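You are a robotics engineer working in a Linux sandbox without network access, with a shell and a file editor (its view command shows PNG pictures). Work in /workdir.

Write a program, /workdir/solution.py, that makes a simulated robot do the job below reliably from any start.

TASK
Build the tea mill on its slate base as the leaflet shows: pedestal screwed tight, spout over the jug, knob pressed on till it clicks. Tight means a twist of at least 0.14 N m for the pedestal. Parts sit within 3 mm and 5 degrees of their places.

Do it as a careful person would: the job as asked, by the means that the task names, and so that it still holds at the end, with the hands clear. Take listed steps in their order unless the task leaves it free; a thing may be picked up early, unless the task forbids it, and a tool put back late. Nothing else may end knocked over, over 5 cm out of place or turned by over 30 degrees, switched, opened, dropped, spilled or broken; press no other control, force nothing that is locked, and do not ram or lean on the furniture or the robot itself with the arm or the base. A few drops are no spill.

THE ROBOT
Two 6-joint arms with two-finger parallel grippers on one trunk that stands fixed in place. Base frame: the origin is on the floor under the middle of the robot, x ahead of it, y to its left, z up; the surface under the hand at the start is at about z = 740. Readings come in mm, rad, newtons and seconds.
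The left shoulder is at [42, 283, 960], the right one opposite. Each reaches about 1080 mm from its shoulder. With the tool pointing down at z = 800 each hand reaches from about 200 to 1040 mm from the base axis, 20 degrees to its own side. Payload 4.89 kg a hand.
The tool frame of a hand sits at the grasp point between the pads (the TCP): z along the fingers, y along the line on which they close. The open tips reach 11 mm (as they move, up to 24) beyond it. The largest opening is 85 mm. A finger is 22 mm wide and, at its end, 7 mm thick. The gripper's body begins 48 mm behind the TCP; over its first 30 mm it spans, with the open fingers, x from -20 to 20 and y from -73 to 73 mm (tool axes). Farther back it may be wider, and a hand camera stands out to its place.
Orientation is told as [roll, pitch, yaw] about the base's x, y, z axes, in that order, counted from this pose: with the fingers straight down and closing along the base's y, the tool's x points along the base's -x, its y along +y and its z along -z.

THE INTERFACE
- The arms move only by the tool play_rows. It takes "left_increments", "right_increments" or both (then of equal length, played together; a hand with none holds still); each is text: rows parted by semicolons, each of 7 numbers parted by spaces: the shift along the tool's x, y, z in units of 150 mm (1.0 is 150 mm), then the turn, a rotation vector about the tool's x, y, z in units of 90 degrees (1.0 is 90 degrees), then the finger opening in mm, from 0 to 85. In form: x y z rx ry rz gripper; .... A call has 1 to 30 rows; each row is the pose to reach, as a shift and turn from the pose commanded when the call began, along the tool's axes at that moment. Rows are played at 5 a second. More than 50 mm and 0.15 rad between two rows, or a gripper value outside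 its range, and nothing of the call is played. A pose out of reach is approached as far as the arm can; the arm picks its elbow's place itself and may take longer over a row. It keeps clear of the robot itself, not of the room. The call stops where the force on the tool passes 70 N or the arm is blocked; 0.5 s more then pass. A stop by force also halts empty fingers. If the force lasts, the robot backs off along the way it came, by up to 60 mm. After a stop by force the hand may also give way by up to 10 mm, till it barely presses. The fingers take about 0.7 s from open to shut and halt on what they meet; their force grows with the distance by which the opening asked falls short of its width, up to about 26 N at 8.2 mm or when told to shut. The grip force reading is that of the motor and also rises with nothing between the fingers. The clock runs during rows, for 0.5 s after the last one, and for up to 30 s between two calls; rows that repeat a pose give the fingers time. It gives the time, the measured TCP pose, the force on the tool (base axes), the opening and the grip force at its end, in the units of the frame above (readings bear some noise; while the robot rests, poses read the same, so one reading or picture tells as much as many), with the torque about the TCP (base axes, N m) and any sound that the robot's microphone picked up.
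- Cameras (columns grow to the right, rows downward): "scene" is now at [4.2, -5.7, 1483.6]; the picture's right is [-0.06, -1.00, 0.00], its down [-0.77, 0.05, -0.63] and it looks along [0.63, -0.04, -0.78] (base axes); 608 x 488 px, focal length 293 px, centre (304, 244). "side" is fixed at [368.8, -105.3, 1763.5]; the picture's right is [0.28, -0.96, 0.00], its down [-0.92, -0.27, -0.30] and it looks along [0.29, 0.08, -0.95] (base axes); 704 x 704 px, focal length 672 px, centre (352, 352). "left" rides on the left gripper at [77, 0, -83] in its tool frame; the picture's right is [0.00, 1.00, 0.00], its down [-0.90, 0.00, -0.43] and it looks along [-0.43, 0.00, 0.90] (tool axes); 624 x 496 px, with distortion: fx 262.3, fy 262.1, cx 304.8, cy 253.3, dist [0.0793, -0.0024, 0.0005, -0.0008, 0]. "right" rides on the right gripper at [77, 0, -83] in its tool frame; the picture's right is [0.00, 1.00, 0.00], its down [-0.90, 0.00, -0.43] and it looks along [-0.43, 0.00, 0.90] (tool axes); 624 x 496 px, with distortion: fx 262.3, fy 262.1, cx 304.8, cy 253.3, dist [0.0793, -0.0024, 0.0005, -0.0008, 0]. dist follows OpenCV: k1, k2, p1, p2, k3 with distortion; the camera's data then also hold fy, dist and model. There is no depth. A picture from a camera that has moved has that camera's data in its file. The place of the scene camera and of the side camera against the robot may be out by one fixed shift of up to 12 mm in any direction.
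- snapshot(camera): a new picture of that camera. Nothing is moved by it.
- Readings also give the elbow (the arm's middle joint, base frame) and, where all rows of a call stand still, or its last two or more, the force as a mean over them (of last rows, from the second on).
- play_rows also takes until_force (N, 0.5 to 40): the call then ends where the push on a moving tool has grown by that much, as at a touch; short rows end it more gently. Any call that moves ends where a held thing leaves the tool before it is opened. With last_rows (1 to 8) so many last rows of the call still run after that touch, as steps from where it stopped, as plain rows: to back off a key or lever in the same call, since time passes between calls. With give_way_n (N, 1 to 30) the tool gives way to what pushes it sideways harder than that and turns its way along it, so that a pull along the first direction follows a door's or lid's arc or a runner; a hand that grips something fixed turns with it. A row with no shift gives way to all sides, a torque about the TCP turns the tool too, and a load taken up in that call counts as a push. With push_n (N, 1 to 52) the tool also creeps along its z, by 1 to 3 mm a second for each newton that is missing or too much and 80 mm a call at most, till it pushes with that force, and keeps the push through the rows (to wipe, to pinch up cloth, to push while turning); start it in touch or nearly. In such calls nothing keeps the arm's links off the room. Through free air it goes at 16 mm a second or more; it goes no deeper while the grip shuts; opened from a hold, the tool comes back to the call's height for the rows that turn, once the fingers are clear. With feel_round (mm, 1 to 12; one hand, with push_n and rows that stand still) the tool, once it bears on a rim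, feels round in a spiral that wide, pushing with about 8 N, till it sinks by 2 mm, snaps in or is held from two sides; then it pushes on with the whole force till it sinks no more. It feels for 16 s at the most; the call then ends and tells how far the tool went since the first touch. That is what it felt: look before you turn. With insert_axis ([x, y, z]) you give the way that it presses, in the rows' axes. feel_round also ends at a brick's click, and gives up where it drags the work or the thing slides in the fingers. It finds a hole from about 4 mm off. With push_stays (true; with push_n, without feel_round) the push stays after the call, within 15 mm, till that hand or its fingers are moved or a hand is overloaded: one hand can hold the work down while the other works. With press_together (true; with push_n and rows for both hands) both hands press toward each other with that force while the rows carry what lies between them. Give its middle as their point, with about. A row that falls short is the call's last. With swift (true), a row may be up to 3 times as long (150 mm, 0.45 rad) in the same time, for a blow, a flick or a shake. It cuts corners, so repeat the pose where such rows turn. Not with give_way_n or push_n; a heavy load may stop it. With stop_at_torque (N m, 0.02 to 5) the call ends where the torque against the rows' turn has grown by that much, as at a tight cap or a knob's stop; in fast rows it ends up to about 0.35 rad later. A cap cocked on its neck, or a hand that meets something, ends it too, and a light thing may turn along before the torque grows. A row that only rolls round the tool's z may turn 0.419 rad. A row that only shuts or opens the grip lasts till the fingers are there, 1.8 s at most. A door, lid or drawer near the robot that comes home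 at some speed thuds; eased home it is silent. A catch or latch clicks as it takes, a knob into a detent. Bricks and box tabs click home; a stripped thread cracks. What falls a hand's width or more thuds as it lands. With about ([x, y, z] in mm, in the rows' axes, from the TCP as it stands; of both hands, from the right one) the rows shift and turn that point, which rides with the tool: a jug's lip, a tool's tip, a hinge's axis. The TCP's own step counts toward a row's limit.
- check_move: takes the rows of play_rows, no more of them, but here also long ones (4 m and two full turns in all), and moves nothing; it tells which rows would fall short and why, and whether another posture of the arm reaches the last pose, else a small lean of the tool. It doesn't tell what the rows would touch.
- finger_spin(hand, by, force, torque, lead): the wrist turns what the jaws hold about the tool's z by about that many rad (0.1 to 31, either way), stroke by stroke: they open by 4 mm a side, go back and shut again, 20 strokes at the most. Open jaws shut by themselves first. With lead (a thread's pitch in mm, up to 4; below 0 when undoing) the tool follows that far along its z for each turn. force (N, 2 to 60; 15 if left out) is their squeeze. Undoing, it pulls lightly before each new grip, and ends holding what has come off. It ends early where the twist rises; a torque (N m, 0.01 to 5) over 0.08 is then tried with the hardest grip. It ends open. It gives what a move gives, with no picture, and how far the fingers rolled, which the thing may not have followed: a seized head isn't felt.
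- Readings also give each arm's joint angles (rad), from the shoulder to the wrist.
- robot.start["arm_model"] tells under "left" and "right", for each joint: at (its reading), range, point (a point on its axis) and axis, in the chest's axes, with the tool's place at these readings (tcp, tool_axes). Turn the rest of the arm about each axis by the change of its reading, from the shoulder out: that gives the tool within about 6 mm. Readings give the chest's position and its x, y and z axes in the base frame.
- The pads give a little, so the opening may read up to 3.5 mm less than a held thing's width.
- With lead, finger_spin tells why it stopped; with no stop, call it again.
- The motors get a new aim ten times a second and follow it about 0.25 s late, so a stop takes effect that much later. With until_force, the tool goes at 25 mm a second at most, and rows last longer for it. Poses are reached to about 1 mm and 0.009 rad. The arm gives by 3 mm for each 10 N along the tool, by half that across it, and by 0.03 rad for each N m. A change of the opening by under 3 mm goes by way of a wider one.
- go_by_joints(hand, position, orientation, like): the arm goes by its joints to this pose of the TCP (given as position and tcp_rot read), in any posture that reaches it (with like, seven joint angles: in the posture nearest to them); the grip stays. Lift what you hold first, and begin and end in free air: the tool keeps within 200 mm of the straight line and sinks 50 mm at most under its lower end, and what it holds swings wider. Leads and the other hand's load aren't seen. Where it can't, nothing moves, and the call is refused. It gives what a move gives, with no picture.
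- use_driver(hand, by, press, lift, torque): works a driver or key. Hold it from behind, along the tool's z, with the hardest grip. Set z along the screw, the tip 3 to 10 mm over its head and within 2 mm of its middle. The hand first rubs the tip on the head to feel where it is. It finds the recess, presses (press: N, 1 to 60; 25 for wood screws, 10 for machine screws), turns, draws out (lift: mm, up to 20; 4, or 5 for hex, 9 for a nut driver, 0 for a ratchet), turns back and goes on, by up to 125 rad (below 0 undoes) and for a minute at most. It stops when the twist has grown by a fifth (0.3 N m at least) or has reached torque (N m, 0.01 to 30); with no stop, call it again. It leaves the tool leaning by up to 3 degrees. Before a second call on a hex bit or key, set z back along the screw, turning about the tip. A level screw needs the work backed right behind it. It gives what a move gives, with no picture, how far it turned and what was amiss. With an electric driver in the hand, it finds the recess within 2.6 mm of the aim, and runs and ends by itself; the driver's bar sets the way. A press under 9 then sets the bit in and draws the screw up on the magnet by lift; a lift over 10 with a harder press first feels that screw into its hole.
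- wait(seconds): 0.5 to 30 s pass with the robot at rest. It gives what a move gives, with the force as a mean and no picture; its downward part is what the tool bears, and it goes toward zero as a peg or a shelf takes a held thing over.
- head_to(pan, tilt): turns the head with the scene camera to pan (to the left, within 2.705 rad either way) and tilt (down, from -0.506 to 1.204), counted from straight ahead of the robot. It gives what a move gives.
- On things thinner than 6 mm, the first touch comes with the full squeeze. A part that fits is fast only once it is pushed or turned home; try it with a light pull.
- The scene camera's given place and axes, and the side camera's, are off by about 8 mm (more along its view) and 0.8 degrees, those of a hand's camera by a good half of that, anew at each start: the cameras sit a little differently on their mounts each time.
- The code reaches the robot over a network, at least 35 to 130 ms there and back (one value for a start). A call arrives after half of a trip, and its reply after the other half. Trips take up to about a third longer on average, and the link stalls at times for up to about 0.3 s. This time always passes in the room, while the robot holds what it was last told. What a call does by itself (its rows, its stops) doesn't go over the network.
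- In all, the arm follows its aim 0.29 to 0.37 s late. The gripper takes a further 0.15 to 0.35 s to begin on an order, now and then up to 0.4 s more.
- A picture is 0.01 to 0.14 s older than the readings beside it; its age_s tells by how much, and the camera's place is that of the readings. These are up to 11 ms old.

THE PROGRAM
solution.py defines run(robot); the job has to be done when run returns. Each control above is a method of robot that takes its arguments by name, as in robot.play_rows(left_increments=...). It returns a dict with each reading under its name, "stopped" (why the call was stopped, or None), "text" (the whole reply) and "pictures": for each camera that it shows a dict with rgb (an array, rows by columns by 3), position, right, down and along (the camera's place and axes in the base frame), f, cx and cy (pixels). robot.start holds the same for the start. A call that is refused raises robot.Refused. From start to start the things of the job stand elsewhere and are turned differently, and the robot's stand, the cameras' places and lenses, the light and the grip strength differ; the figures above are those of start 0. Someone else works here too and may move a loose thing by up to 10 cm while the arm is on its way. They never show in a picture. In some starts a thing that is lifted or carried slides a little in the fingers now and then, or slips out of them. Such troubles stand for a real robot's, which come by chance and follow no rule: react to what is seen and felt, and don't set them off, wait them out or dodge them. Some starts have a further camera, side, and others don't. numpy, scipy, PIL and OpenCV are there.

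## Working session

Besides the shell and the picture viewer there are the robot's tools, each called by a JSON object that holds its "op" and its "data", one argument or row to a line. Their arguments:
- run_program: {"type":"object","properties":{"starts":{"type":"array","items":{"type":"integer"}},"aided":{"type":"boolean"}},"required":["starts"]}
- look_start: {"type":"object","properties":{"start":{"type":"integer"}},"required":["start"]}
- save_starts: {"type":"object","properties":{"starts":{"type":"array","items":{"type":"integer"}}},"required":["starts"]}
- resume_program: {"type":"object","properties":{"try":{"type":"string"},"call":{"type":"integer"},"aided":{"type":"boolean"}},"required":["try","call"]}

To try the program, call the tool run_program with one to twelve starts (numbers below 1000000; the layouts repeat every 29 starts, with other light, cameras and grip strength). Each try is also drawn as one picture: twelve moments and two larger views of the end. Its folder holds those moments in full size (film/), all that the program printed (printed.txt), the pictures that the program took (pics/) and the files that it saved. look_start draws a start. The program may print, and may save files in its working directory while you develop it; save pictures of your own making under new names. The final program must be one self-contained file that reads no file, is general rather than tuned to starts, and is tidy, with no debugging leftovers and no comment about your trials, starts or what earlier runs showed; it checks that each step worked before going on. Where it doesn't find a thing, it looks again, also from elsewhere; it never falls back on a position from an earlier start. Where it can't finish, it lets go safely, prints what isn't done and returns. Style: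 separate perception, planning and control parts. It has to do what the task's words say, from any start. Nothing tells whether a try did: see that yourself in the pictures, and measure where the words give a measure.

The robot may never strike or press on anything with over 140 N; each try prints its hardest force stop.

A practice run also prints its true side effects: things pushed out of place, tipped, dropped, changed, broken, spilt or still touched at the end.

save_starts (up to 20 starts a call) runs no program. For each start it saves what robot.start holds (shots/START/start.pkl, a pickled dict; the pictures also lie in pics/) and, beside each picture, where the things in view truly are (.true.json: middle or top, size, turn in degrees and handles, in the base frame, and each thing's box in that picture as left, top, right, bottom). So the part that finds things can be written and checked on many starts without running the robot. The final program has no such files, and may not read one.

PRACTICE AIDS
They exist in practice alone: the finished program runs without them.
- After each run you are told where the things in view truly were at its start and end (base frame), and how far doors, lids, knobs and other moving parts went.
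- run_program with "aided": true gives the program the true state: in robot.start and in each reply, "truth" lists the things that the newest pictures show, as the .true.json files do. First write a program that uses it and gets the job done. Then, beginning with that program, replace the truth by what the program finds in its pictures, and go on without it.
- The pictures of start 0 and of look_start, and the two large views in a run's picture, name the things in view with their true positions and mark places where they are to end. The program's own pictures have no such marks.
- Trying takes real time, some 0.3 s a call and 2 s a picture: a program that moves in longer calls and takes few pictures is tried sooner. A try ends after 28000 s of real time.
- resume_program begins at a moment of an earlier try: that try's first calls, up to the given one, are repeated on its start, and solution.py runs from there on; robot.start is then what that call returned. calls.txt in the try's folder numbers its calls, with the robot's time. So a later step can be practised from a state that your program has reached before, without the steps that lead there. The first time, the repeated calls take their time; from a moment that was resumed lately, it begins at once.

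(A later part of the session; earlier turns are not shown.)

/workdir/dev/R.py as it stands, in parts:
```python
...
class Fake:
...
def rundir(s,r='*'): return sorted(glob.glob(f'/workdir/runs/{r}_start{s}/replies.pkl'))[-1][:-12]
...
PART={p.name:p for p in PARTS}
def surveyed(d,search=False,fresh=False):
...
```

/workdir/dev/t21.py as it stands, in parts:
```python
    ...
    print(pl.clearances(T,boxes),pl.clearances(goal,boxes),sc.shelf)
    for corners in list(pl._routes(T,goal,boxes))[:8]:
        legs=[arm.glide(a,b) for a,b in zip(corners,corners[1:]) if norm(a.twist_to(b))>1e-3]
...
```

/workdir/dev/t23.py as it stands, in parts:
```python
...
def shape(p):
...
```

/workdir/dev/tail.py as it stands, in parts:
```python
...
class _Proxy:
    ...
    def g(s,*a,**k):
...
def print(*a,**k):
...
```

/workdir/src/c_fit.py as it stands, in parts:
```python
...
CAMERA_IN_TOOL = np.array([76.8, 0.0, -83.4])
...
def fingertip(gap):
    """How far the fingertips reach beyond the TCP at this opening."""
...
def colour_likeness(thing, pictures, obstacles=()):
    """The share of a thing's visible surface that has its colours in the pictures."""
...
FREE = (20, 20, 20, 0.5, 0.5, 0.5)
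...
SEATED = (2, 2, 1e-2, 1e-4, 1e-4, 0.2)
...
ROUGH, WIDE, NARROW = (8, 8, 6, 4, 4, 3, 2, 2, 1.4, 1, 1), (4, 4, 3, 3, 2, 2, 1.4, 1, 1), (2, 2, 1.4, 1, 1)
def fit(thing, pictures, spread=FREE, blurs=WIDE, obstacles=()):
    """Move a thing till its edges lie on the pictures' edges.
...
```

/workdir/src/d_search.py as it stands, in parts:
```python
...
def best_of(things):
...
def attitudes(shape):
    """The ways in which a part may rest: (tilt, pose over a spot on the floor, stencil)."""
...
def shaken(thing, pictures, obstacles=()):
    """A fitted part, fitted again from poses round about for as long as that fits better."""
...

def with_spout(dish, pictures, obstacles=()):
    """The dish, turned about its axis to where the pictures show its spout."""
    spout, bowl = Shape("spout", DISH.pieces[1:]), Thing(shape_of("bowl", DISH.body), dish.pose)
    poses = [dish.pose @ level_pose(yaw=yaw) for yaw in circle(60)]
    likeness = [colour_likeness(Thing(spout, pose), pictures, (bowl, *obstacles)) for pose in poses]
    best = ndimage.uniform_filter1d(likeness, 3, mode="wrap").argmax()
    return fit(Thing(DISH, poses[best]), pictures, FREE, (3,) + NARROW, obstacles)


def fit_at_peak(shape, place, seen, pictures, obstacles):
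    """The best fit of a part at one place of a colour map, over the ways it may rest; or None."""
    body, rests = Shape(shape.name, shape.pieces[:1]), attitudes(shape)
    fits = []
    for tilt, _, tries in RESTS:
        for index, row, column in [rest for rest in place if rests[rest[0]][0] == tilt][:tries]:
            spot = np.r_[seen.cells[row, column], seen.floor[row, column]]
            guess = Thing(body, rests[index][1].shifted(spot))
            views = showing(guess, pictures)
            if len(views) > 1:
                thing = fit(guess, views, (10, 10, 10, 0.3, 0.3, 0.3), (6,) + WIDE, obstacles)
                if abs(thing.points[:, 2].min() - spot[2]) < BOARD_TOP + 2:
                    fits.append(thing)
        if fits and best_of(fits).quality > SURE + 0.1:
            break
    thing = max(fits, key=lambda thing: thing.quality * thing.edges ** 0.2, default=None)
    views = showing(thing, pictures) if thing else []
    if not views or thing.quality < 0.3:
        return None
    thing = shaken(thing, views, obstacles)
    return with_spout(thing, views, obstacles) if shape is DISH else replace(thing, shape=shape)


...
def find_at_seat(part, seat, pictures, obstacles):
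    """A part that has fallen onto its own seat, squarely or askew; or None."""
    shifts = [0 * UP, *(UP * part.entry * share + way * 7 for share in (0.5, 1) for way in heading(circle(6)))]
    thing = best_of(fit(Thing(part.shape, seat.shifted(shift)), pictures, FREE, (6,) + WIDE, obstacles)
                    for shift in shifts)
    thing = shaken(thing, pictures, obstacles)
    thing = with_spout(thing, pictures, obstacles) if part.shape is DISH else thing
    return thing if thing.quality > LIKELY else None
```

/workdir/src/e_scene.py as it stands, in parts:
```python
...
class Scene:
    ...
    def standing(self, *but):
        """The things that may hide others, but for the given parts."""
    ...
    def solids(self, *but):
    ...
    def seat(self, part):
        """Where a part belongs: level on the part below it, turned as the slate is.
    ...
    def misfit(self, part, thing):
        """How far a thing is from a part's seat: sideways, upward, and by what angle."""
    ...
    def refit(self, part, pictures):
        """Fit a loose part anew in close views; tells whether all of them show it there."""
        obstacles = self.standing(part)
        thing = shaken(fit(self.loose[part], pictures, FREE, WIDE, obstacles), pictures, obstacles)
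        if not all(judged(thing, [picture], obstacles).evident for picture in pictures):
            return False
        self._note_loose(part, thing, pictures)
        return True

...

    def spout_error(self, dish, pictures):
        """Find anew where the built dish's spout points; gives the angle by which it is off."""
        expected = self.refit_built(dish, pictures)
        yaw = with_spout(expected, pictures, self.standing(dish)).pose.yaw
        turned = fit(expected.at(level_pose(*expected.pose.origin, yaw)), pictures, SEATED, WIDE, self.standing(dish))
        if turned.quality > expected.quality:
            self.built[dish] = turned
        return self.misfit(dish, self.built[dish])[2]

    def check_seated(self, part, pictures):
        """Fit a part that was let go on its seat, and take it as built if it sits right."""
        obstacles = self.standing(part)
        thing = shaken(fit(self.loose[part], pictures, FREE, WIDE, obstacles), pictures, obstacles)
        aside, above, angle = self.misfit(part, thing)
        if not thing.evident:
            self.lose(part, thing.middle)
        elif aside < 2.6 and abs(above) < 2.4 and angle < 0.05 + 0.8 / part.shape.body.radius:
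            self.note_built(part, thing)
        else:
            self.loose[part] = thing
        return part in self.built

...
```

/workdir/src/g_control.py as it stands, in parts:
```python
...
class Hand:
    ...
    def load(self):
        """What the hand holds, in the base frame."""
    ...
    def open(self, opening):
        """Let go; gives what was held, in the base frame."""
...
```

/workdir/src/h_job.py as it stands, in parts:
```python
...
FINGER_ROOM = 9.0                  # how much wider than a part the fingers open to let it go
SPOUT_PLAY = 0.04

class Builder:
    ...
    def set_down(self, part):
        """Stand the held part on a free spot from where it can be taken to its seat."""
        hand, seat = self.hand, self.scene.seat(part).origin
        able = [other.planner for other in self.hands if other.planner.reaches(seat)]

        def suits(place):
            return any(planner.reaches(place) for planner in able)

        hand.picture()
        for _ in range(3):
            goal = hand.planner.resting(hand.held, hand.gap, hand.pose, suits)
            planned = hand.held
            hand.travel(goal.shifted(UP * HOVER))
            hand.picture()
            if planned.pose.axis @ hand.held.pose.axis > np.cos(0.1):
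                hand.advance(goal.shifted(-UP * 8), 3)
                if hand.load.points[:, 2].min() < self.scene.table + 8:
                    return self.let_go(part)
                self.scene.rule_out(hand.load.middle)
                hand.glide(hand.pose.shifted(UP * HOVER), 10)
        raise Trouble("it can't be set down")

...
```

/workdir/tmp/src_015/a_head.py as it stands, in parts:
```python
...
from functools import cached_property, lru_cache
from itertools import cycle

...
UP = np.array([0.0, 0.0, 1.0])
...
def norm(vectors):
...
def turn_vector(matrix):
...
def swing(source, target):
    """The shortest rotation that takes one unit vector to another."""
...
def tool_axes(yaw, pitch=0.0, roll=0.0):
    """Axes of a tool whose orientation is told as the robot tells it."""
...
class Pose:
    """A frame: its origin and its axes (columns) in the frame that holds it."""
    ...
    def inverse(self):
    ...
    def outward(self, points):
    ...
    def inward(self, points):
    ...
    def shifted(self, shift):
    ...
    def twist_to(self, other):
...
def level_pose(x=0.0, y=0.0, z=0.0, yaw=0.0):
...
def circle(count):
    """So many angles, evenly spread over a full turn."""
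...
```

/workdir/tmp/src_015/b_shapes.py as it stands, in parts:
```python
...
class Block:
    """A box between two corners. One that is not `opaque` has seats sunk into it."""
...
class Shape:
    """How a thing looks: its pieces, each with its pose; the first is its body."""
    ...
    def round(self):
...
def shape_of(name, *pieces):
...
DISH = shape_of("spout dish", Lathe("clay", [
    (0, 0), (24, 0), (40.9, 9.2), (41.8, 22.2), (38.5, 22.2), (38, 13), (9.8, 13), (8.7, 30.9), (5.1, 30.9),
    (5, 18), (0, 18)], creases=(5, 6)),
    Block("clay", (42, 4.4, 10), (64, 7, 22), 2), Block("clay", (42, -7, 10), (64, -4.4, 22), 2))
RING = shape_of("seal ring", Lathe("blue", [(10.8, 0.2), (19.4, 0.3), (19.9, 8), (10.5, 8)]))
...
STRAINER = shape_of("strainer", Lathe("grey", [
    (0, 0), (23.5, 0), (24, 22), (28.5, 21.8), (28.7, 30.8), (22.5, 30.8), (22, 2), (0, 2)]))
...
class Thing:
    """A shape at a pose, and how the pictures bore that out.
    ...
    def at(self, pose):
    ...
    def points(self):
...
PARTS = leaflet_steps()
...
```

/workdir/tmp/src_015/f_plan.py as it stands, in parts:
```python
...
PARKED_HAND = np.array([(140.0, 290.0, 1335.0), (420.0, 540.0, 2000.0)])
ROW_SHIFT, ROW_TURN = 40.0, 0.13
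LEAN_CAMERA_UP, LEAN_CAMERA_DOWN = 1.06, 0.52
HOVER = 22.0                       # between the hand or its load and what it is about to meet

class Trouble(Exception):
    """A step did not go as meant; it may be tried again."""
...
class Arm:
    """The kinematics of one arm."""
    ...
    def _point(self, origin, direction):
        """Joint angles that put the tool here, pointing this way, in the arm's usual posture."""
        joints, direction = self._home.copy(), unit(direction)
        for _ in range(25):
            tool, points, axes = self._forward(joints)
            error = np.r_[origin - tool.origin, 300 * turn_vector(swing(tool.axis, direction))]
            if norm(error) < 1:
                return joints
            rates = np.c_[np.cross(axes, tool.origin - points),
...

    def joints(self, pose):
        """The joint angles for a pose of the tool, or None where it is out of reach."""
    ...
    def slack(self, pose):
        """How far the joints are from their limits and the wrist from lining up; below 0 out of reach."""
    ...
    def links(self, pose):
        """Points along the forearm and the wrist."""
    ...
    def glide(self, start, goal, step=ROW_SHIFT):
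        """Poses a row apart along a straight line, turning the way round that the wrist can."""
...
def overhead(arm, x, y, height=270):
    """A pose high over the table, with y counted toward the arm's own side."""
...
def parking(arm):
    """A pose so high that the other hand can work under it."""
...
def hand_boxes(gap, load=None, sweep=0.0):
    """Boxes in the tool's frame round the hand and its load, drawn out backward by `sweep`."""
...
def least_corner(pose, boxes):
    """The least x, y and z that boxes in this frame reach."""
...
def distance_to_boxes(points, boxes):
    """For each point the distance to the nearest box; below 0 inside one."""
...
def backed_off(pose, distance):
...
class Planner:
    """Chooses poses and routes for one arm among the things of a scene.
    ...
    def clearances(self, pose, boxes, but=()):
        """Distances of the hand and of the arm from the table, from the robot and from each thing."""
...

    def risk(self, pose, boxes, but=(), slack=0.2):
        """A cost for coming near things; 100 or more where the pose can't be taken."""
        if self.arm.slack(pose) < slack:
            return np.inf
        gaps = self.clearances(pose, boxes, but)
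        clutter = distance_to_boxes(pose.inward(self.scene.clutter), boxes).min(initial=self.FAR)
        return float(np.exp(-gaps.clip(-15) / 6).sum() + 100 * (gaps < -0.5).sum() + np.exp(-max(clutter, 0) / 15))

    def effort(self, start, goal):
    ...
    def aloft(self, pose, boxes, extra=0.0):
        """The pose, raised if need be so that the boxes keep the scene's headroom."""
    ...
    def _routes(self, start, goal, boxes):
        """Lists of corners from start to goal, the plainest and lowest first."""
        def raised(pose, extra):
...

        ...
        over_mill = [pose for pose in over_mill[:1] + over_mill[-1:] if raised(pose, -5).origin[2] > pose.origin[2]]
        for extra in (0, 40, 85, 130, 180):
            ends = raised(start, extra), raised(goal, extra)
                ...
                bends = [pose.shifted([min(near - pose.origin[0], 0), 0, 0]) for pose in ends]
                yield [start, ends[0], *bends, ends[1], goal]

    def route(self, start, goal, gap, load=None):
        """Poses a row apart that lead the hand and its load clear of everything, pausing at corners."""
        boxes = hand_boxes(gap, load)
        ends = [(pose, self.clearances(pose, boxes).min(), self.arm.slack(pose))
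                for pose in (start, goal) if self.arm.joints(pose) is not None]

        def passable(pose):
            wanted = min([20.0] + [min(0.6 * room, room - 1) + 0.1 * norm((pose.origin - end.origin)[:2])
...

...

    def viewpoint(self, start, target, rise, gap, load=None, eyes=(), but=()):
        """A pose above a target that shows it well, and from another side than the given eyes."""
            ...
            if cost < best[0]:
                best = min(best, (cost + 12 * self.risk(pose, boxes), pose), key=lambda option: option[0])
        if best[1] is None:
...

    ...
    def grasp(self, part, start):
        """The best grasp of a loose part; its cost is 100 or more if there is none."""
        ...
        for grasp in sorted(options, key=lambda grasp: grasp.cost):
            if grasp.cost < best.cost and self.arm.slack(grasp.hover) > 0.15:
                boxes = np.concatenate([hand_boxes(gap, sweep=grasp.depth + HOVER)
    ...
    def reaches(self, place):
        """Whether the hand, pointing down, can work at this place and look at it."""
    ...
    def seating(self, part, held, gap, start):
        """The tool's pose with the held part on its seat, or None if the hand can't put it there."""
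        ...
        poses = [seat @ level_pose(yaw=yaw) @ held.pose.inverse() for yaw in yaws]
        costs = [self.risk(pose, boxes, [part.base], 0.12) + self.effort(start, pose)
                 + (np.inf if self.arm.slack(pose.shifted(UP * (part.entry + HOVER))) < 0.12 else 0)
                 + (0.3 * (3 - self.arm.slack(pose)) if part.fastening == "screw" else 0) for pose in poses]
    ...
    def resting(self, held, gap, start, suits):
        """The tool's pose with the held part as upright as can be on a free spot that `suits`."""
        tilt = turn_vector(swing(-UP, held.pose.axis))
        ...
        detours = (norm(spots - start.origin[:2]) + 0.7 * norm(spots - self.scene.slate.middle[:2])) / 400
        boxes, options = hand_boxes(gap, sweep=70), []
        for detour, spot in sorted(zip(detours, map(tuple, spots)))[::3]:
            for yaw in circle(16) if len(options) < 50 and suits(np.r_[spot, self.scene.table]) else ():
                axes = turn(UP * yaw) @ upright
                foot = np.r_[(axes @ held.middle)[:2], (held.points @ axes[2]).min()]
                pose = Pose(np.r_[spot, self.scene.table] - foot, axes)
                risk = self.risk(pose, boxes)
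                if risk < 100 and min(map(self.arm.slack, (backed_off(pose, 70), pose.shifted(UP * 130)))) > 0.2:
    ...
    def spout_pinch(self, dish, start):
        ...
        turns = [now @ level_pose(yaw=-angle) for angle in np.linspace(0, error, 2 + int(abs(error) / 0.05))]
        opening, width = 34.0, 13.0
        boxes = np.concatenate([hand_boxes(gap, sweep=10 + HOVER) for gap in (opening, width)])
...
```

View /workdir/tmp/a.png

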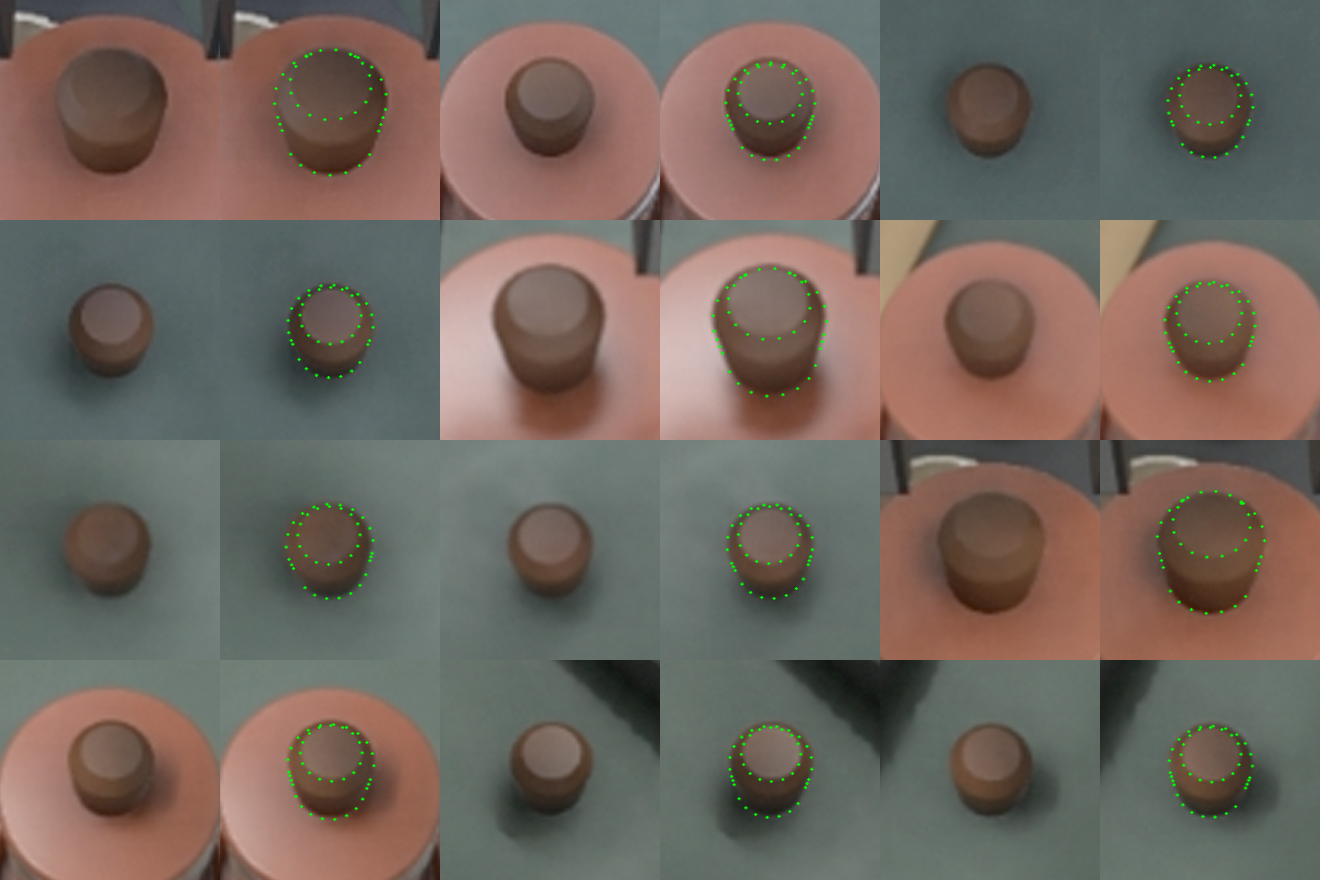

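```bash
cd /workdir && export OMP_NUM_THREADS=1; python3 - <<'EOF'
s=open('src/b_shapes.py').read()
s=s.replace('Block("clay", (42, 4.4, 10), (64, 7, 22), 2), Block("clay", (42, -7, 10), (64, -4.4, 22), 2))','Block("clay", (42, 5.5, 11), (62.6, 8.4, 21.6), 2), Block("clay", (42, -8.4, 11), (62.6, -5.5, 21.6), 2))')
open('src/b_shapes.py','w').write(s)

s=open('src/d_search.py').read()
a=s.index('def with_spout('); b=s.index('def fit_at_peak(')
s=s[:a]+'''def with_spout(dish, pictures, obstacles=(), spread=FREE):
    """The dish, turned about its axis to where the pictures show its spout."""
    spout, bowl = Shape("spout", DISH.pieces[1:]), Thing(shape_of("bowl", DISH.body), dish.pose)
    poses = [dish.pose @ level_pose(yaw=yaw) for yaw in circle(60)]
    likeness = [colour_likeness(Thing(spout, pose), pictures, (bowl, *obstacles)) for pose in poses]
    likeliest = poses[ndimage.uniform_filter1d(likeness, 3, mode="wrap").argmax()]
    return best_of(fit(Thing(DISH, pose @ level_pose(yaw=yaw)), pictures, spread, (3,) + NARROW, obstacles)
                   for pose in (dish.pose, likeliest) for yaw in (-0.055, 0, 0.055))


'''+s[b:]
open('src/d_search.py','w').write(s)

s=open('src/e_scene.py').read()
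a=s.index('    def spout_error('); b=s.index('    def check_seated(')
s=s[:a]+'''    def spout_error(self, dish, pictures):
        """Find anew where the built dish's spout points; gives the angle by which it is off."""
        self.built[dish] = with_spout(self.built[dish], pictures, self.standing(dish), SEATED)
        return self.misfit(dish, self.built[dish])[2]

'''+s[b:]
s=s.replace('''        thing = shaken(fit(self.loose[part], pictures, FREE, WIDE, obstacles), pictures, obstacles)
        if not all(''','''        thing = refined(self.loose[part], pictures, obstacles)
        if not all(''')
s=s.replace('''        thing = shaken(fit(self.loose[part], pictures, FREE, WIDE, obstacles), pictures, obstacles)
        aside, above''','''        thing = refined(self.loose[part], pictures, obstacles)
        aside, above''')
s=s.replace("abs(above) < 2.4","abs(above) < 3")
open('src/e_scene.py','w').write(s)

s=open('src/d_search.py').read()
s=s.replace('''def fit_at_peak(''','''def refined(thing, pictures, obstacles):
    """A part that is known roughly, fitted freely and with care."""
    thing = shaken(fit(thing, pictures, FREE, WIDE, obstacles), pictures, obstacles)
    return with_spout(thing, pictures, obstacles) if thing.shape is DISH else thing


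def fit_at_peak(''')
s=s.replace('''    thing = shaken(thing, views, obstacles)
    return with_spout(thing, views, obstacles) if shape is DISH else replace(thing, shape=shape)
''','''    return refined(replace(thing, shape=shape), views, obstacles)
''')
s=s.replace('''    thing = shaken(thing, pictures, obstacles)
    thing = with_spout(thing, pictures, obstacles) if part.shape is DISH else thing
''','''    thing = refined(thing, pictures, obstacles)
''')
s=s.replace('''    thing = shaken(fit(thing, pictures, FREE, WIDE, obstacles), pictures, obstacles)
    return with_spout(thing, pictures, obstacles) if thing.shape is DISH else thing
''','''    body = Thing(Shape(thing.shape.name, thing.shape.pieces[:1]), thing.pose)
    body = shaken(fit(body, pictures, FREE, WIDE, obstacles), pictures, obstacles)
    return with_spout(body, pictures, obstacles) if thing.shape is DISH else replace(body, shape=thing.shape)
''')
open('src/d_search.py','w').write(s)

s=open('src/f_plan.py').read()
s=s.replace('''                yield [start, ends[0], *bends, ends[1], goal]

''','''                yield [start, ends[0], *bends, ends[1], goal]
        for hub in HUBS:
            before, after = (raised(Pose(overhead(self.arm, *hub).origin, pose.axes), 0) for pose in (start, goal))
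            for bends in ([before, after], [before], [after]):
                yield [start, low[0], *bends, low[1], goal]

''')
s=s.replace('''HOVER = 22.0 ''','''HUBS = [(x, y, height) for height in (300, 400, 180) for x, y in ((480, 150), (400, 60), (600, 0), (450, 300))]
HOVER = 22.0 ''')
a=s.index('        def passable(pose):'); b=s.index('    def viewpoint(')
s=s[:a]+'''        def passable(pose, berth):
            wanted = min([berth] + [min(0.6 * room, room - 1) + 0.1 * norm((pose.origin - end.origin)[:2])
                                    for end, room, _ in ends])
            return (self.arm.slack(pose) > min([0.05] + [slack - 0.03 for _, _, slack in ends])
                    and self.clearances(pose, boxes).min() > wanted)

        for berth in (20.0, 4.0):
            for corners in self._routes(start, goal, boxes):
                legs = [self.arm.glide(a, b) for a, b in zip(corners, corners[1:]) if norm(a.twist_to(b)) > 1e-3]
                if all(passable(pose, berth) for leg in legs for pose in leg):
                    return [pose for leg in legs for pose in (*leg, leg[-1])] or [goal]
        raise Trouble("there is no clear way for the arm")

'''+s[b:]
s=s.replace("opening, width = 34.0, 13.0","opening, width = 36.0, 15.5")
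open('src/f_plan.py','w').write(s)
s=open('src/h_job.py').read()
s=s.replace("SPOUT_PLAY = 0.04","SPOUT_PLAY = 0.05")
open('src/h_job.py','w').write(s)
EOF
cat > dev/t25.py <<'EOF'
"fuzz: routes between the poses that the job uses"
from R import *
rng=np.random.default_rng(int(sys.argv[1])); np.set_printoptions(precision=1,suppress=True,linewidth=200)
import collections; C=collections.Counter()
for s in map(int,sys.argv[2:]):
    d=rundir(s); f=Fake(d); sc,cams=surveyed(d,True,fresh=not os.path.exists(f'tmp/ok{s}')); open(f'tmp/ok{s}','w')
    loose0=dict(sc.loose)
    for it in range(14):
        k=rng.integers(0,11); part=PARTS[k]
        sc.built={}; sc.loose={p:t for p,t in loose0.items() if PARTS.index(p)>=k}
        for p in PARTS[:k]: sc.built[p]=Thing(p.shape,sc.seat(p))
        crowd=np.concatenate([t.points[::5,:2] for t in sc.solids(part)]); sp=sc.bare_spots[cKDTree(crowd).query(sc.bare_spots)[0]>45]
        spot=sp[rng.integers(len(sp))]+rng.uniform(-25,25,2)
        tilt,pose,_=attitudes(part.shape)[rng.choice([0,rng.integers(9,25),31],p=[.4,.5,.1])]
        sc.loose[part]=th=Thing(part.shape,pose.shifted(np.r_[spot,sc.table]))
        pls=[Planner(sc,Arm(f.start,h)) for h in ('left','right')]
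        def cost(pl): return min(pl.grasp(part,parking(pl.arm)).cost,200)+norm(th.middle-pl.arm.shoulder)/500+20*(not pl.reaches(sc.seat(part).origin))
        pl=min(pls,key=cost); at=parking(pl.arm); t0=time.time()
        def go(goal,gap=85,load=None):
            global at
            pl.route(at,goal,gap,load); at=goal
        try:
            step='view'; eyes=[]
            for _ in range(2): go(pl.viewpoint(at,th.middle,110,85,None,eyes,[part])); eyes.append(at.outward(CAMERA_IN_TOOL))
            step='grasp'; g=pl.grasp(part,at)
            if g.cost>=100: raise Trouble('no grasp')
            go(g.hover,g.opening); held=th.at(g.pose.inverse()@th.pose); del sc.loose[part]; at=g.pose.shifted(UP*(g.depth+10))
            if tilt>0.6 or not pl.reaches(sc.seat(part).origin):
                step='rest'; able=[p for p in pls if p.reaches(sc.seat(part).origin)]
                goal=pl.resting(held,g.width,at,lambda q:any(p.reaches(q) for p in able)); go(goal.shifted(UP*HOVER),g.width,held)
            else:
                step='seat'; goal=pl.seating(part,held,g.width,at)
                if goal is None: raise Trouble('no seating')
                go(pl.aloft(goal.shifted(UP*(part.entry+HOVER)),hand_boxes(g.width,held)),g.width,held)
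            sc.loose[part]=th2=held.at(goal@held.pose); at=backed_off(goal,fingertip(g.width)-held.points[:,2].min()+HOVER); a0=at
            step='park'; go(parking(pl.arm)); at=a0
            step='view2'; go(pl.viewpoint(at,th2.middle,110,g.width+9,None,[],[part]),g.width+9)
            C['ok']+=1
        except Trouble as e:
            C[step]+=1; print(s,part.name,th.middle,round(tilt,1),th.pose.axis,'left' if pl is pls[0] else 'right',step,e,at.origin,at.axis,round(time.time()-t0),flush=True)
print(C)
EOF
python3 dev/t25.py 1 98 96 101 103 > tmp/c1.txt 2>&1 & timeout 560 python3 dev/t25.py 2 100 97 102 104 > tmp/c2.txt 2>&1; cat tmp/c1.txt tmp/c2.txt
```

```text
98 spout dish [ 321.4 -466.   780.9] 1.5 [0.9 0.4 0.1] right rest there is no free spot to set the part down [ 320.2 -466.6  840. ] [-0.5 -0.2 -0.9] 51
98 lid [440.7 467.4 768.3] 1.5 [0.4 0.9 0.1] left rest there is no free spot to set the part down [441.5 469.4 821.7] [-0.2 -0.5 -0.9] 70
100 lid [ 397.9 -204.3  768.4] 1.5 [0.4 0.9 0.1] right rest there is no free spot to set the part down [ 398.9 -201.9  824. ] [-0.1 -0.3 -0.9] 82
100 spout dish [ 946.7 -360.6  780.9] 1.5 [0.7 0.7 0.1] right view there is no clear way for the arm [ 946.7 -360.6  890.9] [ 0.  0. -1.] 15
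100 spout dish [ 512.4 -487.7  780.9] 1.5 [-0.4  0.9  0.1] right rest there is no free spot to set the part down [ 512.9 -489.   840. ] [ 0.2 -0.5 -0.9] 49
100 seal ring [886.9 381.2 759.3] 1.5 [-1.  -0.   0.1] left rest there is no free spot to set the part down [880.2 381.2 807.9] [ 0.5  0.  -0.9] 82
100 spout dish [ 543.7 -519.4  780.9] 1.5 [ 0.4 -0.9  0.1] right rest there is no free spot to set the part down [ 543.2 -518.1  840. ] [-0.2  0.5 -0.9] 60
```

```bash
cd /workdir && export OMP_NUM_THREADS=1; pkill -f t25.py; cat tmp/c1.txt; python3 - <<'EOF'
s=open('src/f_plan.py').read()
s=s.replace('''        """The tool's pose with the held part as upright as can be on a free spot that `suits`."""''','''        """The tool's pose with the held part as upright and as low as can be at a free spot that `suits`."""''')
s=s.replace('''        boxes, options = hand_boxes(gap, sweep=70), []
''','''        boxes, options = hand_boxes(gap, sweep=70), []
        height = -min((held.points @ upright[2]).min(), least_corner(Pose(axes=upright), boxes)[2] - 4)
''')
s=s.replace('''                foot = np.r_[(axes @ held.middle)[:2], (held.points @ axes[2]).min()]
                pose = Pose(np.r_[spot, self.scene.table] - foot, axes)
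''','''                pose = Pose(np.r_[spot - (axes @ held.middle)[:2], self.scene.table + height], axes)
''')
open('src/f_plan.py','w').write(s)
s=open('src/h_job.py').read()
s=s.replace("if hand.load.points[:, 2].min() < self.scene.table + 8:","if hand.pose.origin[2] < goal.origin[2] + 8:")
open('src/h_job.py','w').write(s)
EOF
sed -i 's/for it in range(14)/for it in range(int(os.environ.get("N",14)))/' dev/t25.py
N=6 python3 -m cProfile -s cumtime dev/t25.py 2 100 2>&1 | head -50 | cut -c1-160
```

```text
98 spout dish [ 321.4 -466.   780.9] 1.5 [0.9 0.4 0.1] right rest there is no free spot to set the part down [ 320.2 -466.6  840. ] [-0.5 -0.2 -0.9] 51
98 lid [440.7 467.4 768.3] 1.5 [0.4 0.9 0.1] left rest there is no free spot to set the part down [441.5 469.4 821.7] [-0.2 -0.5 -0.9] 70
100 spout dish [ 946.7 -360.6  780.9] 1.5 [0.7 0.7 0.1] right view there is no clear way for the arm [ 946.7 -360.6  890.9] [ 0.  0. -1.] 19
Counter({'ok': 5, 'view': 1})
         21820789 function calls (21780511 primitive calls) in 105.781 seconds

   Ordered by: cumulative time

   ncalls  tottime  percall  cumtime  percall filename:lineno(function)
    411/1    0.013    0.000  107.416  107.416 {built-in method builtins.exec}
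        1    0.032    0.032  107.416  107.416 t25.py:1(<module>)
    19090    0.983    0.000   66.917    0.004 f_plan.py:63(joints)
     3747    3.459    0.001   49.921    0.013 f_plan.py:49(_point)
62420/38383    0.067    0.000   42.369    0.001 {built-in method builtins.min}
       17    0.054    0.003   42.136    2.479 f_plan.py:305(grasp)
       12    0.002    0.000   36.757    3.063 t25.py:17(cost)
     5465    0.045    0.000   36.417    0.007 f_plan.py:86(roll_between)
     5098    0.106    0.000   35.400    0.007 f_plan.py:188(effort)
     2856    1.806    0.001   33.409    0.012 f_plan.py:167(clearances)
     5030    0.160    0.000   27.516    0.005 f_plan.py:71(slack)
     1337    0.072    0.000   27.492    0.021 f_plan.py:180(risk)
       32    0.001    0.000   26.656    0.833 t25.py:19(go)
       32    0.019    0.001   26.655    0.833 f_plan.py:224(route)
      249    0.004    0.000   24.528    0.099 {built-in method builtins.all}
    53038   10.094    0.000   24.208    0.000 f_plan.py:131(distance_to_boxes)
    53213    7.384    0.000   24.101    0.000 f_plan.py:39(_forward)
     1821    0.008    0.000   23.311    0.013 f_plan.py:239(<genexpr>)
     1669    0.061    0.000   23.303    0.014 f_plan.py:230(passable)
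        4    0.051    0.013   19.285    4.821 f_plan.py:336(resting)
    51661    5.489    0.000   17.963    0.000 a_head.py:53(turn_vector)
   770798   17.199    0.000   17.199    0.000 {method 'reduce' of 'numpy.ufunc' objects}
       17    0.102    0.006   16.934    0.996 f_plan.py:243(viewpoint)
   287885    0.802    0.000   12.058    0.000 a_head.py:30(norm)
   287885    4.210    0.000   11.168    0.000 _linalg.py:2623(norm)
    33876    0.901    0.000    9.657    0.000 a_head.py:57(swing)
    65267    3.114    0.000    9.363    0.000 numeric.py:1556(cross)
    88200    0.155    0.000    7.963    0.000 {method 'max' of 'numpy.ndarray' objects}
    88200    0.080    0.000    7.808    0.000 _methods.py:41(_amax)
   368853    0.613    0.000    7.006    0.000 a_head.py:48(turn)
    51661    3.585    0.000    6.859    0.000 numeric.py:2373(isclose)
   368853    6.207    0.000    6.207    0.000 {Rodrigues}
   373300    2.377    0.000    5.695    0.000 a_head.py:77(__matmul__)
   195801    1.526    0.000    5.575    0.000 numeric.py:1482(moveaxis)
     2856    0.266    0.000    5.467    0.002 f_plan.py:79(links)
   698576    4.773    0.000    5.187    0.000 a_head.py:83(outward)
     1455    0.015    0.000    4.520    0.003 {built-in method builtins.any}
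   222898    1.131    0.000    3.660    0.000 fromnumeric.py:89(_wrapreduction_any_all)
    81835    2.777    0.000    3.635    0.000 _index_tricks_impl.py:344(__getitem__)
    17614    0.051    0.000    3.547    0.000 f_plan.py:252(<genexpr>)
    16254    0.047    0.000    3.496    0.000 b_shapes.py:264(hides)
   391632    2.256    0.000    3.281    0.000 numeric.py:1420(normalize_axis_tuple)
    16254    0.141    0.000    3.138    0.000 b_shapes.py:159(hides)
```

```bash
cd /workdir && export OMP_NUM_THREADS=1; python3 - <<'EOF'
s=open('src/f_plan.py').read()
s=s.replace("300 * turn_vector(swing(tool.axis, direction))]","300 * np.cross(tool.axis, direction)]")
open('src/f_plan.py','w').write(s)
EOF
cat > dev/t26.py <<'EOF'
from R import *
np.set_printoptions(precision=2,suppress=True,linewidth=200)
d=rundir(100); f=Fake(d); sc,cams=surveyed(d,True); arm=Arm(f.start,'right'); pl=Planner(sc,arm)
m=np.array([946.7,-360.6,780.9]); at=pl.viewpoint(parking(arm),m,110,85); goal=pl.viewpoint(at,m,110,85,None,[at.outward(CAMERA_IN_TOOL)])
boxes=hand_boxes(85)
for p in (at,goal): print(p.origin,arm.joints(p),arm.slack(p),pl.clearances(p,boxes))
print(sc.leaflet.pose.origin,sc.leaflet.pose.yaw)
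for k,corners in enumerate(pl._routes(at,goal,boxes)):
    if k not in (0,1,21,22): continue
    ps=[p for a,b in zip(corners,corners[1:]) if norm(a.twist_to(b))>1e-3 for p in arm.glide(a,b)]
    print([c.origin.round().tolist() for c in corners])
    print('  ',[(round(float(arm.slack(p)),2),int(pl.clearances(p,boxes).min()),int(pl.clearances(p,boxes).argmin())) if arm.joints(p) is not None else None for p in ps[::2]])
print(len(pl.route(at,goal,85)))
EOF
python3 dev/t26.py 2>&1 | tail -14
```

```text
   [(0.42, 27, 3), (0.44, 26, 3), (0.45, 20, 3), (0.47, 14, 3), (0.49, 1, 3), (0.5, -3, 3), (0.52, -1, 3), (0.54, -1, 3), (0.54, 9, 3), (0.56, 23, 3), (0.58, 18, 3), (0.6, 4, 3), (0.61, -8, 3), (0.63, -18, 3), (0.63, -17, 3), (0.65, -1, 3), (0.66, 17, 3)]
[[947.0, -361.0, 891.0], [947.0, -361.0, 891.0], [918.0, -389.0, 891.0], [918.0, -389.0, 891.0]]
   [(0.42, 27, 3), (0.44, 26, 3), (0.45, 20, 3), (0.47, 14, 3), (0.49, 1, 3), (0.5, -3, 3), (0.52, -1, 3), (0.54, -1, 3), (0.54, 9, 3), (0.56, 23, 3), (0.58, 18, 3), (0.6, 4, 3), (0.61, -8, 3), (0.63, -18, 3), (0.63, -17, 3), (0.65, -1, 3), (0.66, 17, 3)]
[[947.0, -361.0, 891.0], [947.0, -361.0, 891.0], [480.0, -150.0, 1040.0], [480.0, -150.0, 1040.0], [918.0, -389.0, 891.0], [918.0, -389.0, 891.0]]
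   [(0.67, 0, 3), (0.7, -5, 3), (0.7, 56, 3), (0.7, 125, 3), (0.7, 193, 3), (0.7, 232, 2), (0.7, 225, 2), (0.7, 219, 1), (0.7, 221, 1), (0.7, 219, 1), (0.7, 221, 1), (0.7, 206, 1), (0.7, 194, 1), (0.7, 189, 1), (0.7, 191, 1), (0.7, 189, 1), (0.7, 191, 1), (0.7, 200, 1), (0.7, 215, 1), (0.7, 219, 1), (0.7, 220, 1), (0.7, 219, 1), (0.7, 219, 1), (0.7, 222, 2), (0.7, 225, 2), (0.7, 230, 2), (0.7, 203, 3), (0.7, 138, 3), (0.7, 74, 3), (0.7, 9, 3), (0.7, -7, 3)]
[[947.0, -361.0, 891.0], [947.0, -361.0, 891.0], [480.0, -150.0, 1040.0], [918.0, -389.0, 891.0], [918.0, -389.0, 891.0]]
   [(0.67, 0, 3), (0.7, -5, 3), (0.7, 56, 3), (0.7, 125, 3), (0.7, 193, 3), (0.7, 232, 2), (0.7, 225, 2), (0.7, 223, 2), (0.7, 226, 2), (0.7, 228, 2), (0.7, 230, 2), (0.7, 230, 2), (0.7, 230, 2), (0.7, 216, 3), (0.7, 200, 3), (0.7, 165, 3), (0.7, 129, 3), (0.7, 94, 3), (0.7, 61, 3), (0.7, 34, 3), (0.7, 14, 3), (0.7, 22, 3), (0.7, -12, 3), (0.7, 2, 3)]
Traceback (most recent call last):
  File "/workdir/dev/t26.py", line 13, in <module>
    print(len(pl.route(at,goal,85)))
              ~~~~~~~~^^^^^^^^^^^^
  File "/workdir/src/f_plan.py", line 241, in route
    raise Trouble("there is no clear way for the arm")
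S.Trouble: there is no clear way for the arm
```

```bash
cd /workdir && export OMP_NUM_THREADS=1; sed -i 's/for extra in (0, 40, 85, 130, 180):/for extra in (0, 40, 85, 130, 180, 230):/' src/f_plan.py; python3 dev/t26.py 2>&1 | tail -1; timeout 570 python3 dev/t25.py 3 98 96 101 103 > tmp/c1.txt 2>&1 & cd /workdir; OMP_NUM_THREADS=1 timeout 560 python3 dev/t25.py 4 100 97 102 104 > tmp/c2.txt 2>&1; cat tmp/c1.txt tmp/c2.txt
```

```text
S.Trouble: there is no clear way for the arm
Still running in the background as job /tmp/bash_jobs.1000/46d241a669a0 (pid 12610).
```

```bash
cd /workdir && cat tmp/c1.txt tmp/c2.txt; export OMP_NUM_THREADS=1; sed -i 's/if k not in (0,1,21,22): continue/if k not in (17,21): continue/' dev/t26.py;  python3 dev/t26.py 2>&1 | head -8
```

```text
98 strainer [ 326.8 -476.9  755.1] 0.0 [0. 0. 1.] right grasp no grasp [ 326.8 -476.9  865.1] [ 0.  0. -1.] 2
96 cup 2 [ 765.4 -411.5  763.4] 1.5 [ 0.4 -0.9  0.1] right rest there is no clear way for the arm [ 769.7 -421.8  820.4] [-0.1  0.3 -0.9] 16
96 strainer [ 733.4 -430.7  767.7] 1.5 [ 0.  -1.   0.1] right rest there is no clear way for the arm [ 733.4 -440.5  826.6] [-0.   0.2 -1. ] 12
97 jug [992.9 338.7 767.9] 0.0 [0. 0. 1.] left grasp no grasp [950.5 381.1 844.9] [ 0.  0. -1.] 2
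97 seal ring [1017.3  154.2  743.7] 0.0 [0. 0. 1.] left view there is no pose from which to look [ 340.  400. 1350.] [ 0.  0. -1.] 1
[ 946.7 -360.6  890.9] [-0.08  1.14  0.44  1.58  1.57 -2.05] 0.4053175340766886 [140.39 686.37 168.4   26.23  45.94]
[ 918.42 -388.88  890.9 ] [-0.12  1.01  0.7   1.71  1.57  2.24] 0.6691173080356272 [140.39 667.48 146.29  24.47  63.65]
[793.45 -95.13 739.71] 0.023165669929405792
[[947.0, -361.0, 891.0], [947.0, -361.0, 1019.0], [918.0, -389.0, 1019.0], [918.0, -389.0, 891.0]]
   [(0.31, 26, 3), None, None, None, None, None, None, (0.12, 27, 3), (0.2, 36, 3), (0.27, 51, 3), (0.43, 50, 3), (0.61, 26, 3)]
[[947.0, -361.0, 891.0], [947.0, -361.0, 1069.0], [918.0, -389.0, 1069.0], [918.0, -389.0, 891.0]]
   [(0.3, 26, 3), None, None, None, None, None, None, None, None, None, None, (0.4, 53, 3), (0.61, 26, 3)]
Traceback (most recent call last):
```

```bash
cd /workdir && export OMP_NUM_THREADS=1; cat > dev/t27.py <<'EOF'
from R import *
np.set_printoptions(precision=2,suppress=True,linewidth=200)
d=rundir(98); f=Fake(d); sc,cams=surveyed(d,True); part=PART['strainer']
sc.loose={}
for h in ('left','right'):
    arm=Arm(f.start,h); pl=Planner(sc,arm)
    sc.loose[part]=Thing(STRAINER,level_pose(326.8,-476.9,740))
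    g=pl.grasp(part,parking(arm)); print(h,g.cost,g.pose.origin,arm.joints(g.pose),arm.slack(g.pose),arm.slack(g.hover))
    if arm.joints(g.pose) is not None: print(pl.clearances(g.pose,hand_boxes(76),[part]),arm.links(g.pose).round().tolist())
print(arm._limits)
sc.boards=[]; sc.slate=sc.slate.at(sc.slate.pose.shifted([2000,0,0]))
pls=[Planner(sc,Arm(f.start,h)) for h in ('left','right')]
for x in range(1020,200,-60):
    row=''
    for y in range(620,-660,-60):
        m=''
        for pl,c in zip(pls,'LR'):
            ok=any(pl.risk(p,hand_boxes(76))<100 and pl.arm.slack(backed_off(p,40))>.15 for p in (Pose(np.array([x,y,782.]),tool_axes(a)) for a in circle(8)))
            m+=c if ok else '.'
        row+=m+' '
    print(f'{x:4d}',row)
EOF
python3 dev/t27.py
```

```text
left inf [ 326.8 -476.9  782.4] None -1.0 -1.0
right inf [ 326.8 -476.9  782.4] [-0.72 -0.04  2.78  2.74  1.57 -0.72] 0.0861365957314395 0.12406493477440872
[ 28.69  39.8  121.97] [[53.0, -404.0, 1385.0], [66.0, -415.0, 1345.0], [78.0, -427.0, 1305.0], [91.0, -438.0, 1265.0], [104.0, -449.0, 1224.0], [117.0, -461.0, 1184.0], [130.0, -472.0, 1144.0], [142.0, -483.0, 1104.0], [155.0, -495.0, 1064.0], [168.0, -506.0, 1024.0], [168.0, -506.0, 1024.0], [196.0, -474.0, 1024.0], [224.0, -442.0, 1024.0], [252.0, -411.0, 1024.0], [252.0, -411.0, 1024.0], [277.0, -433.0, 1024.0], [302.0, -455.0, 1024.0], [327.0, -477.0, 1024.0], [327.0, -477.0, 1024.0], [327.0, -477.0, 999.0], [327.0, -477.0, 974.0]]
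[[-2.97  2.97]
 [-1.66  1.95]
 [ 0.03  2.86]
 [-1.15  4.76]
 [-2.97  2.97]
 [-3.05  3.05]]
1020 .. .. .. .. .. .. .. .. .. .. .. .. .. .. .. .. .. .. .. .. .. .. 
 960 .. L. L. L. L. L. L. .. .. .. .. .. .. .. .. .R .R .R .R .R .R .. 
 900 L. L. L. L. L. L. L. .. .. .. .. .. .. .. .. .R .R .R .R .R .R .R 
 840 L. L. L. L. L. L. L. .. .. .. .. .. .. .. .. .R .R .R .R .R .R .R 
 780 L. L. L. L. L. L. L. L. LR LR LR LR LR .R .R .R .R .R .R .R .R .. 
 720 L. L. L. L. L. L. L. LR LR LR LR LR LR LR .R .R .R .R .R .R .R .. 
 660 L. L. L. L. L. L. LR LR LR LR LR LR LR LR LR .R .R .R .R .R .R .. 
 600 L. L. L. L. L. LR LR LR LR LR LR LR LR LR LR LR .R .R .R .R .R .. 
 540 L. L. L. L. L. LR LR LR LR LR LR LR LR LR LR LR LR .R .R .R .R .. 
 480 L. L. L. L. LR LR LR LR LR LR LR LR LR LR LR LR LR .R .R .R .R .. 
 420 L. L. L. L. LR LR LR LR LR LR LR LR LR LR LR LR LR LR .R .R .R .R 
 360 L. L. .. .R .R LR LR LR LR LR LR LR LR LR LR LR L. L. .. .R .R .R 
 300 .. .. .. .R .R .R .R LR LR LR LR LR LR LR L. L. L. L. L. .. .. .R 
 240 .. .. .. .. .. .. .. .. .. .. .. .. .. .. .. .. .. .. .. .. .. .. 
```

```bash
cd /workdir && export OMP_NUM_THREADS=1; python3 - <<'EOF'
s=open('src/f_plan.py').read()
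s=s.replace('''HUBS = [(x, y, height) for height in (300, 400, 180) for x, y in ((480, 150), (400, 60), (600, 0), (450, 300))]
''','''# Roomy places (x, y toward the arm's side, height) for routes to go by, and side steps on the way there.
HUBS = ((480, 150, 300), (420, 40, 360), (560, 0, 320), (480, 300, 220))
SIDE_STEPS = ((0, 0, 0), (0, 0, 110), (0, 110, 0), (0, -110, 0), (-200, 0, 0), (-150, 150, 40), (-150, -150, 40))
''')
a=s.index('        for hub in HUBS:\n'); b=s.index('    def viewpoint(')
s=s[:a]+'''
    def _routes_by_hubs(self, start, goal, boxes, clear):
        """Lists of corners that lead to a roomy place by a way that is `clear`, turn there, and lead on."""
        def way_out(pose, hub):
            low, there = self.aloft(pose, boxes), self.aloft(Pose(overhead(self.arm, *hub).origin, pose.axes), boxes)
            return next(filter(clear, ([pose, low, low.shifted(step), there] for step in SIDE_STEPS)), None)

        for hub in HUBS:
            if (out := way_out(start, hub)) and (back := way_out(goal, hub)):
                yield out + back[::-1]

    def route(self, start, goal, gap, load=None):
        """Poses a row apart that lead the hand and its load clear of everything, pausing at corners."""
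        boxes = hand_boxes(gap, load)
        ends = [(pose, self.clearances(pose, boxes).min(), self.arm.slack(pose))
                for pose in (start, goal) if self.arm.joints(pose) is not None]

        def passable(pose):
            wanted = min([berth] + [min(0.6 * room, room - 1) + 0.1 * norm((pose.origin - end.origin)[:2])
                                    for end, room, _ in ends])
            return (self.arm.slack(pose) > min([LEAST_SLACK] + [slack - 0.03 for _, _, slack in ends])
                    and self.clearances(pose, boxes).min() > wanted)

        def legs(corners):
            return [self.arm.glide(a, b) for a, b in zip(corners, corners[1:]) if norm(a.twist_to(b)) > 1e-3]

        def clear(corners):
            return all(passable(pose) for leg in legs(corners) for pose in leg)

        for berth in (20.0, 4.0):
            for corners in chain(self._routes(start, goal, boxes), self._routes_by_hubs(start, goal, boxes, clear)):
                if clear(corners):
                    return [pose for leg in legs(corners) for pose in (*leg, leg[-1])] or [goal]
        raise Trouble("there is no clear way for the arm")

'''+s[b:]
s=s.replace('''    def risk(self, pose, boxes, but=(), slack=0.2):
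        """A cost for coming near things; 100 or more where the pose can't be taken."""
        if self.arm.slack(pose) < slack:
            return np.inf
        gaps = self.clearances(pose, boxes, but)
        clutter = distance_to_boxes(pose.inward(self.scene.clutter), boxes).min(initial=self.FAR)
        return float(np.exp(-gaps.clip(-15) / 6).sum() + 100 * (gaps < -0.5).sum() + np.exp(-max(clutter, 0) / 15))
''','''    def risk(self, pose, boxes, but=()):
        """A cost for coming near things or the joints' limits; 100 or more where the pose can't be taken."""
        slack = self.arm.slack(pose)
        if slack < LEAST_SLACK:
            return np.inf
        gaps = self.clearances(pose, boxes, but)
        clutter = distance_to_boxes(pose.inward(self.scene.clutter), boxes).min(initial=self.FAR)
        return float(np.exp(-gaps.clip(-15) / 6).sum() + 100 * (gaps < -0.5).sum()
                     + np.exp(-max(clutter, 0) / 15) + 20 * max(0.2 - slack, 0))
''')
s=s.replace("ROW_SHIFT, ROW_TURN = 40.0, 0.13\n","LEAST_SLACK = 0.05\nROW_SHIFT, ROW_TURN = 40.0, 0.13\n")
s=s.replace("self.arm.slack(grasp.hover) > 0.15","self.arm.slack(grasp.hover) > LEAST_SLACK")
s=s.replace("self.risk(pose, boxes, [part.base], 0.12)","self.risk(pose, boxes, [part.base])")
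s=s.replace("(part.entry + HOVER))) < 0.12 else 0)","(part.entry + HOVER))) < LEAST_SLACK else 0)")
s=s.replace("cost + 12 * self.risk(pose, boxes), pose), key=lambda option: option[0])","cost + 12 * self.risk(pose, boxes), pose), key=lambda option: option[0])")
open('src/f_plan.py','w').write(s)
s=open('src/a_head.py').read()
s=s.replace("from itertools import cycle","from itertools import chain, cycle")
open('src/a_head.py','w').write(s)
EOF
python3 dev/t26.py 2>&1 | tail -1;  python3 dev/t27.py | tail -14; sed -i 's/^    for corners in list/    print(len(pl.route(T,goal,85))); continue\n    for corners in list/' dev/t21.py; python3 dev/t21.py | grep -E "^[0-9]"; ./build.sh dev
```

```text
73
1020 .. .. .. .. .. .. .. .. .. .. .. .. .. .. .. .. .. .. .. .. .. .. 
 960 .. L. L. L. L. L. L. .. .. .. .. .. .. .. .. .R .R .R .R .R .R .. 
 900 L. L. L. L. L. L. L. .. .. .. .. .. .. .. .. .R .R .R .R .R .R .R 
 840 L. L. L. L. L. L. L. .. .. .. .. .. .. .. .. .R .R .R .R .R .R .R 
 780 L. L. L. L. L. L. L. L. LR LR LR LR LR .R .R .R .R .R .R .R .R .. 
 720 L. L. L. L. L. L. L. LR LR LR LR LR LR LR .R .R .R .R .R .R .R .. 
 660 L. L. L. L. L. L. LR LR LR LR LR LR LR LR LR .R .R .R .R .R .R .. 
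 600 L. L. L. L. L. LR LR LR LR LR LR LR LR LR LR LR .R .R .R .R .R .. 
 540 L. L. L. L. L. LR LR LR LR LR LR LR LR LR LR LR LR .R .R .R .R .. 
 480 L. L. L. L. LR LR LR LR LR LR LR LR LR LR LR LR LR .R .R .R .R .. 
 420 L. L. L. L. LR LR LR LR LR LR LR LR LR LR LR LR LR LR .R .R .R .R 
 360 L. L. L. LR LR LR LR LR LR LR LR LR LR LR LR LR LR LR .R .R .R .R 
 300 L. L. .. .R .R .R LR LR LR LR LR LR LR LR LR L. L. L. L. .. .R .R 
 240 .. .. .. .. .. .. .. .. .. .. .. .. .. .. .. .. .. .. .. .. .. .. 
35
42
2270 solution.py
```

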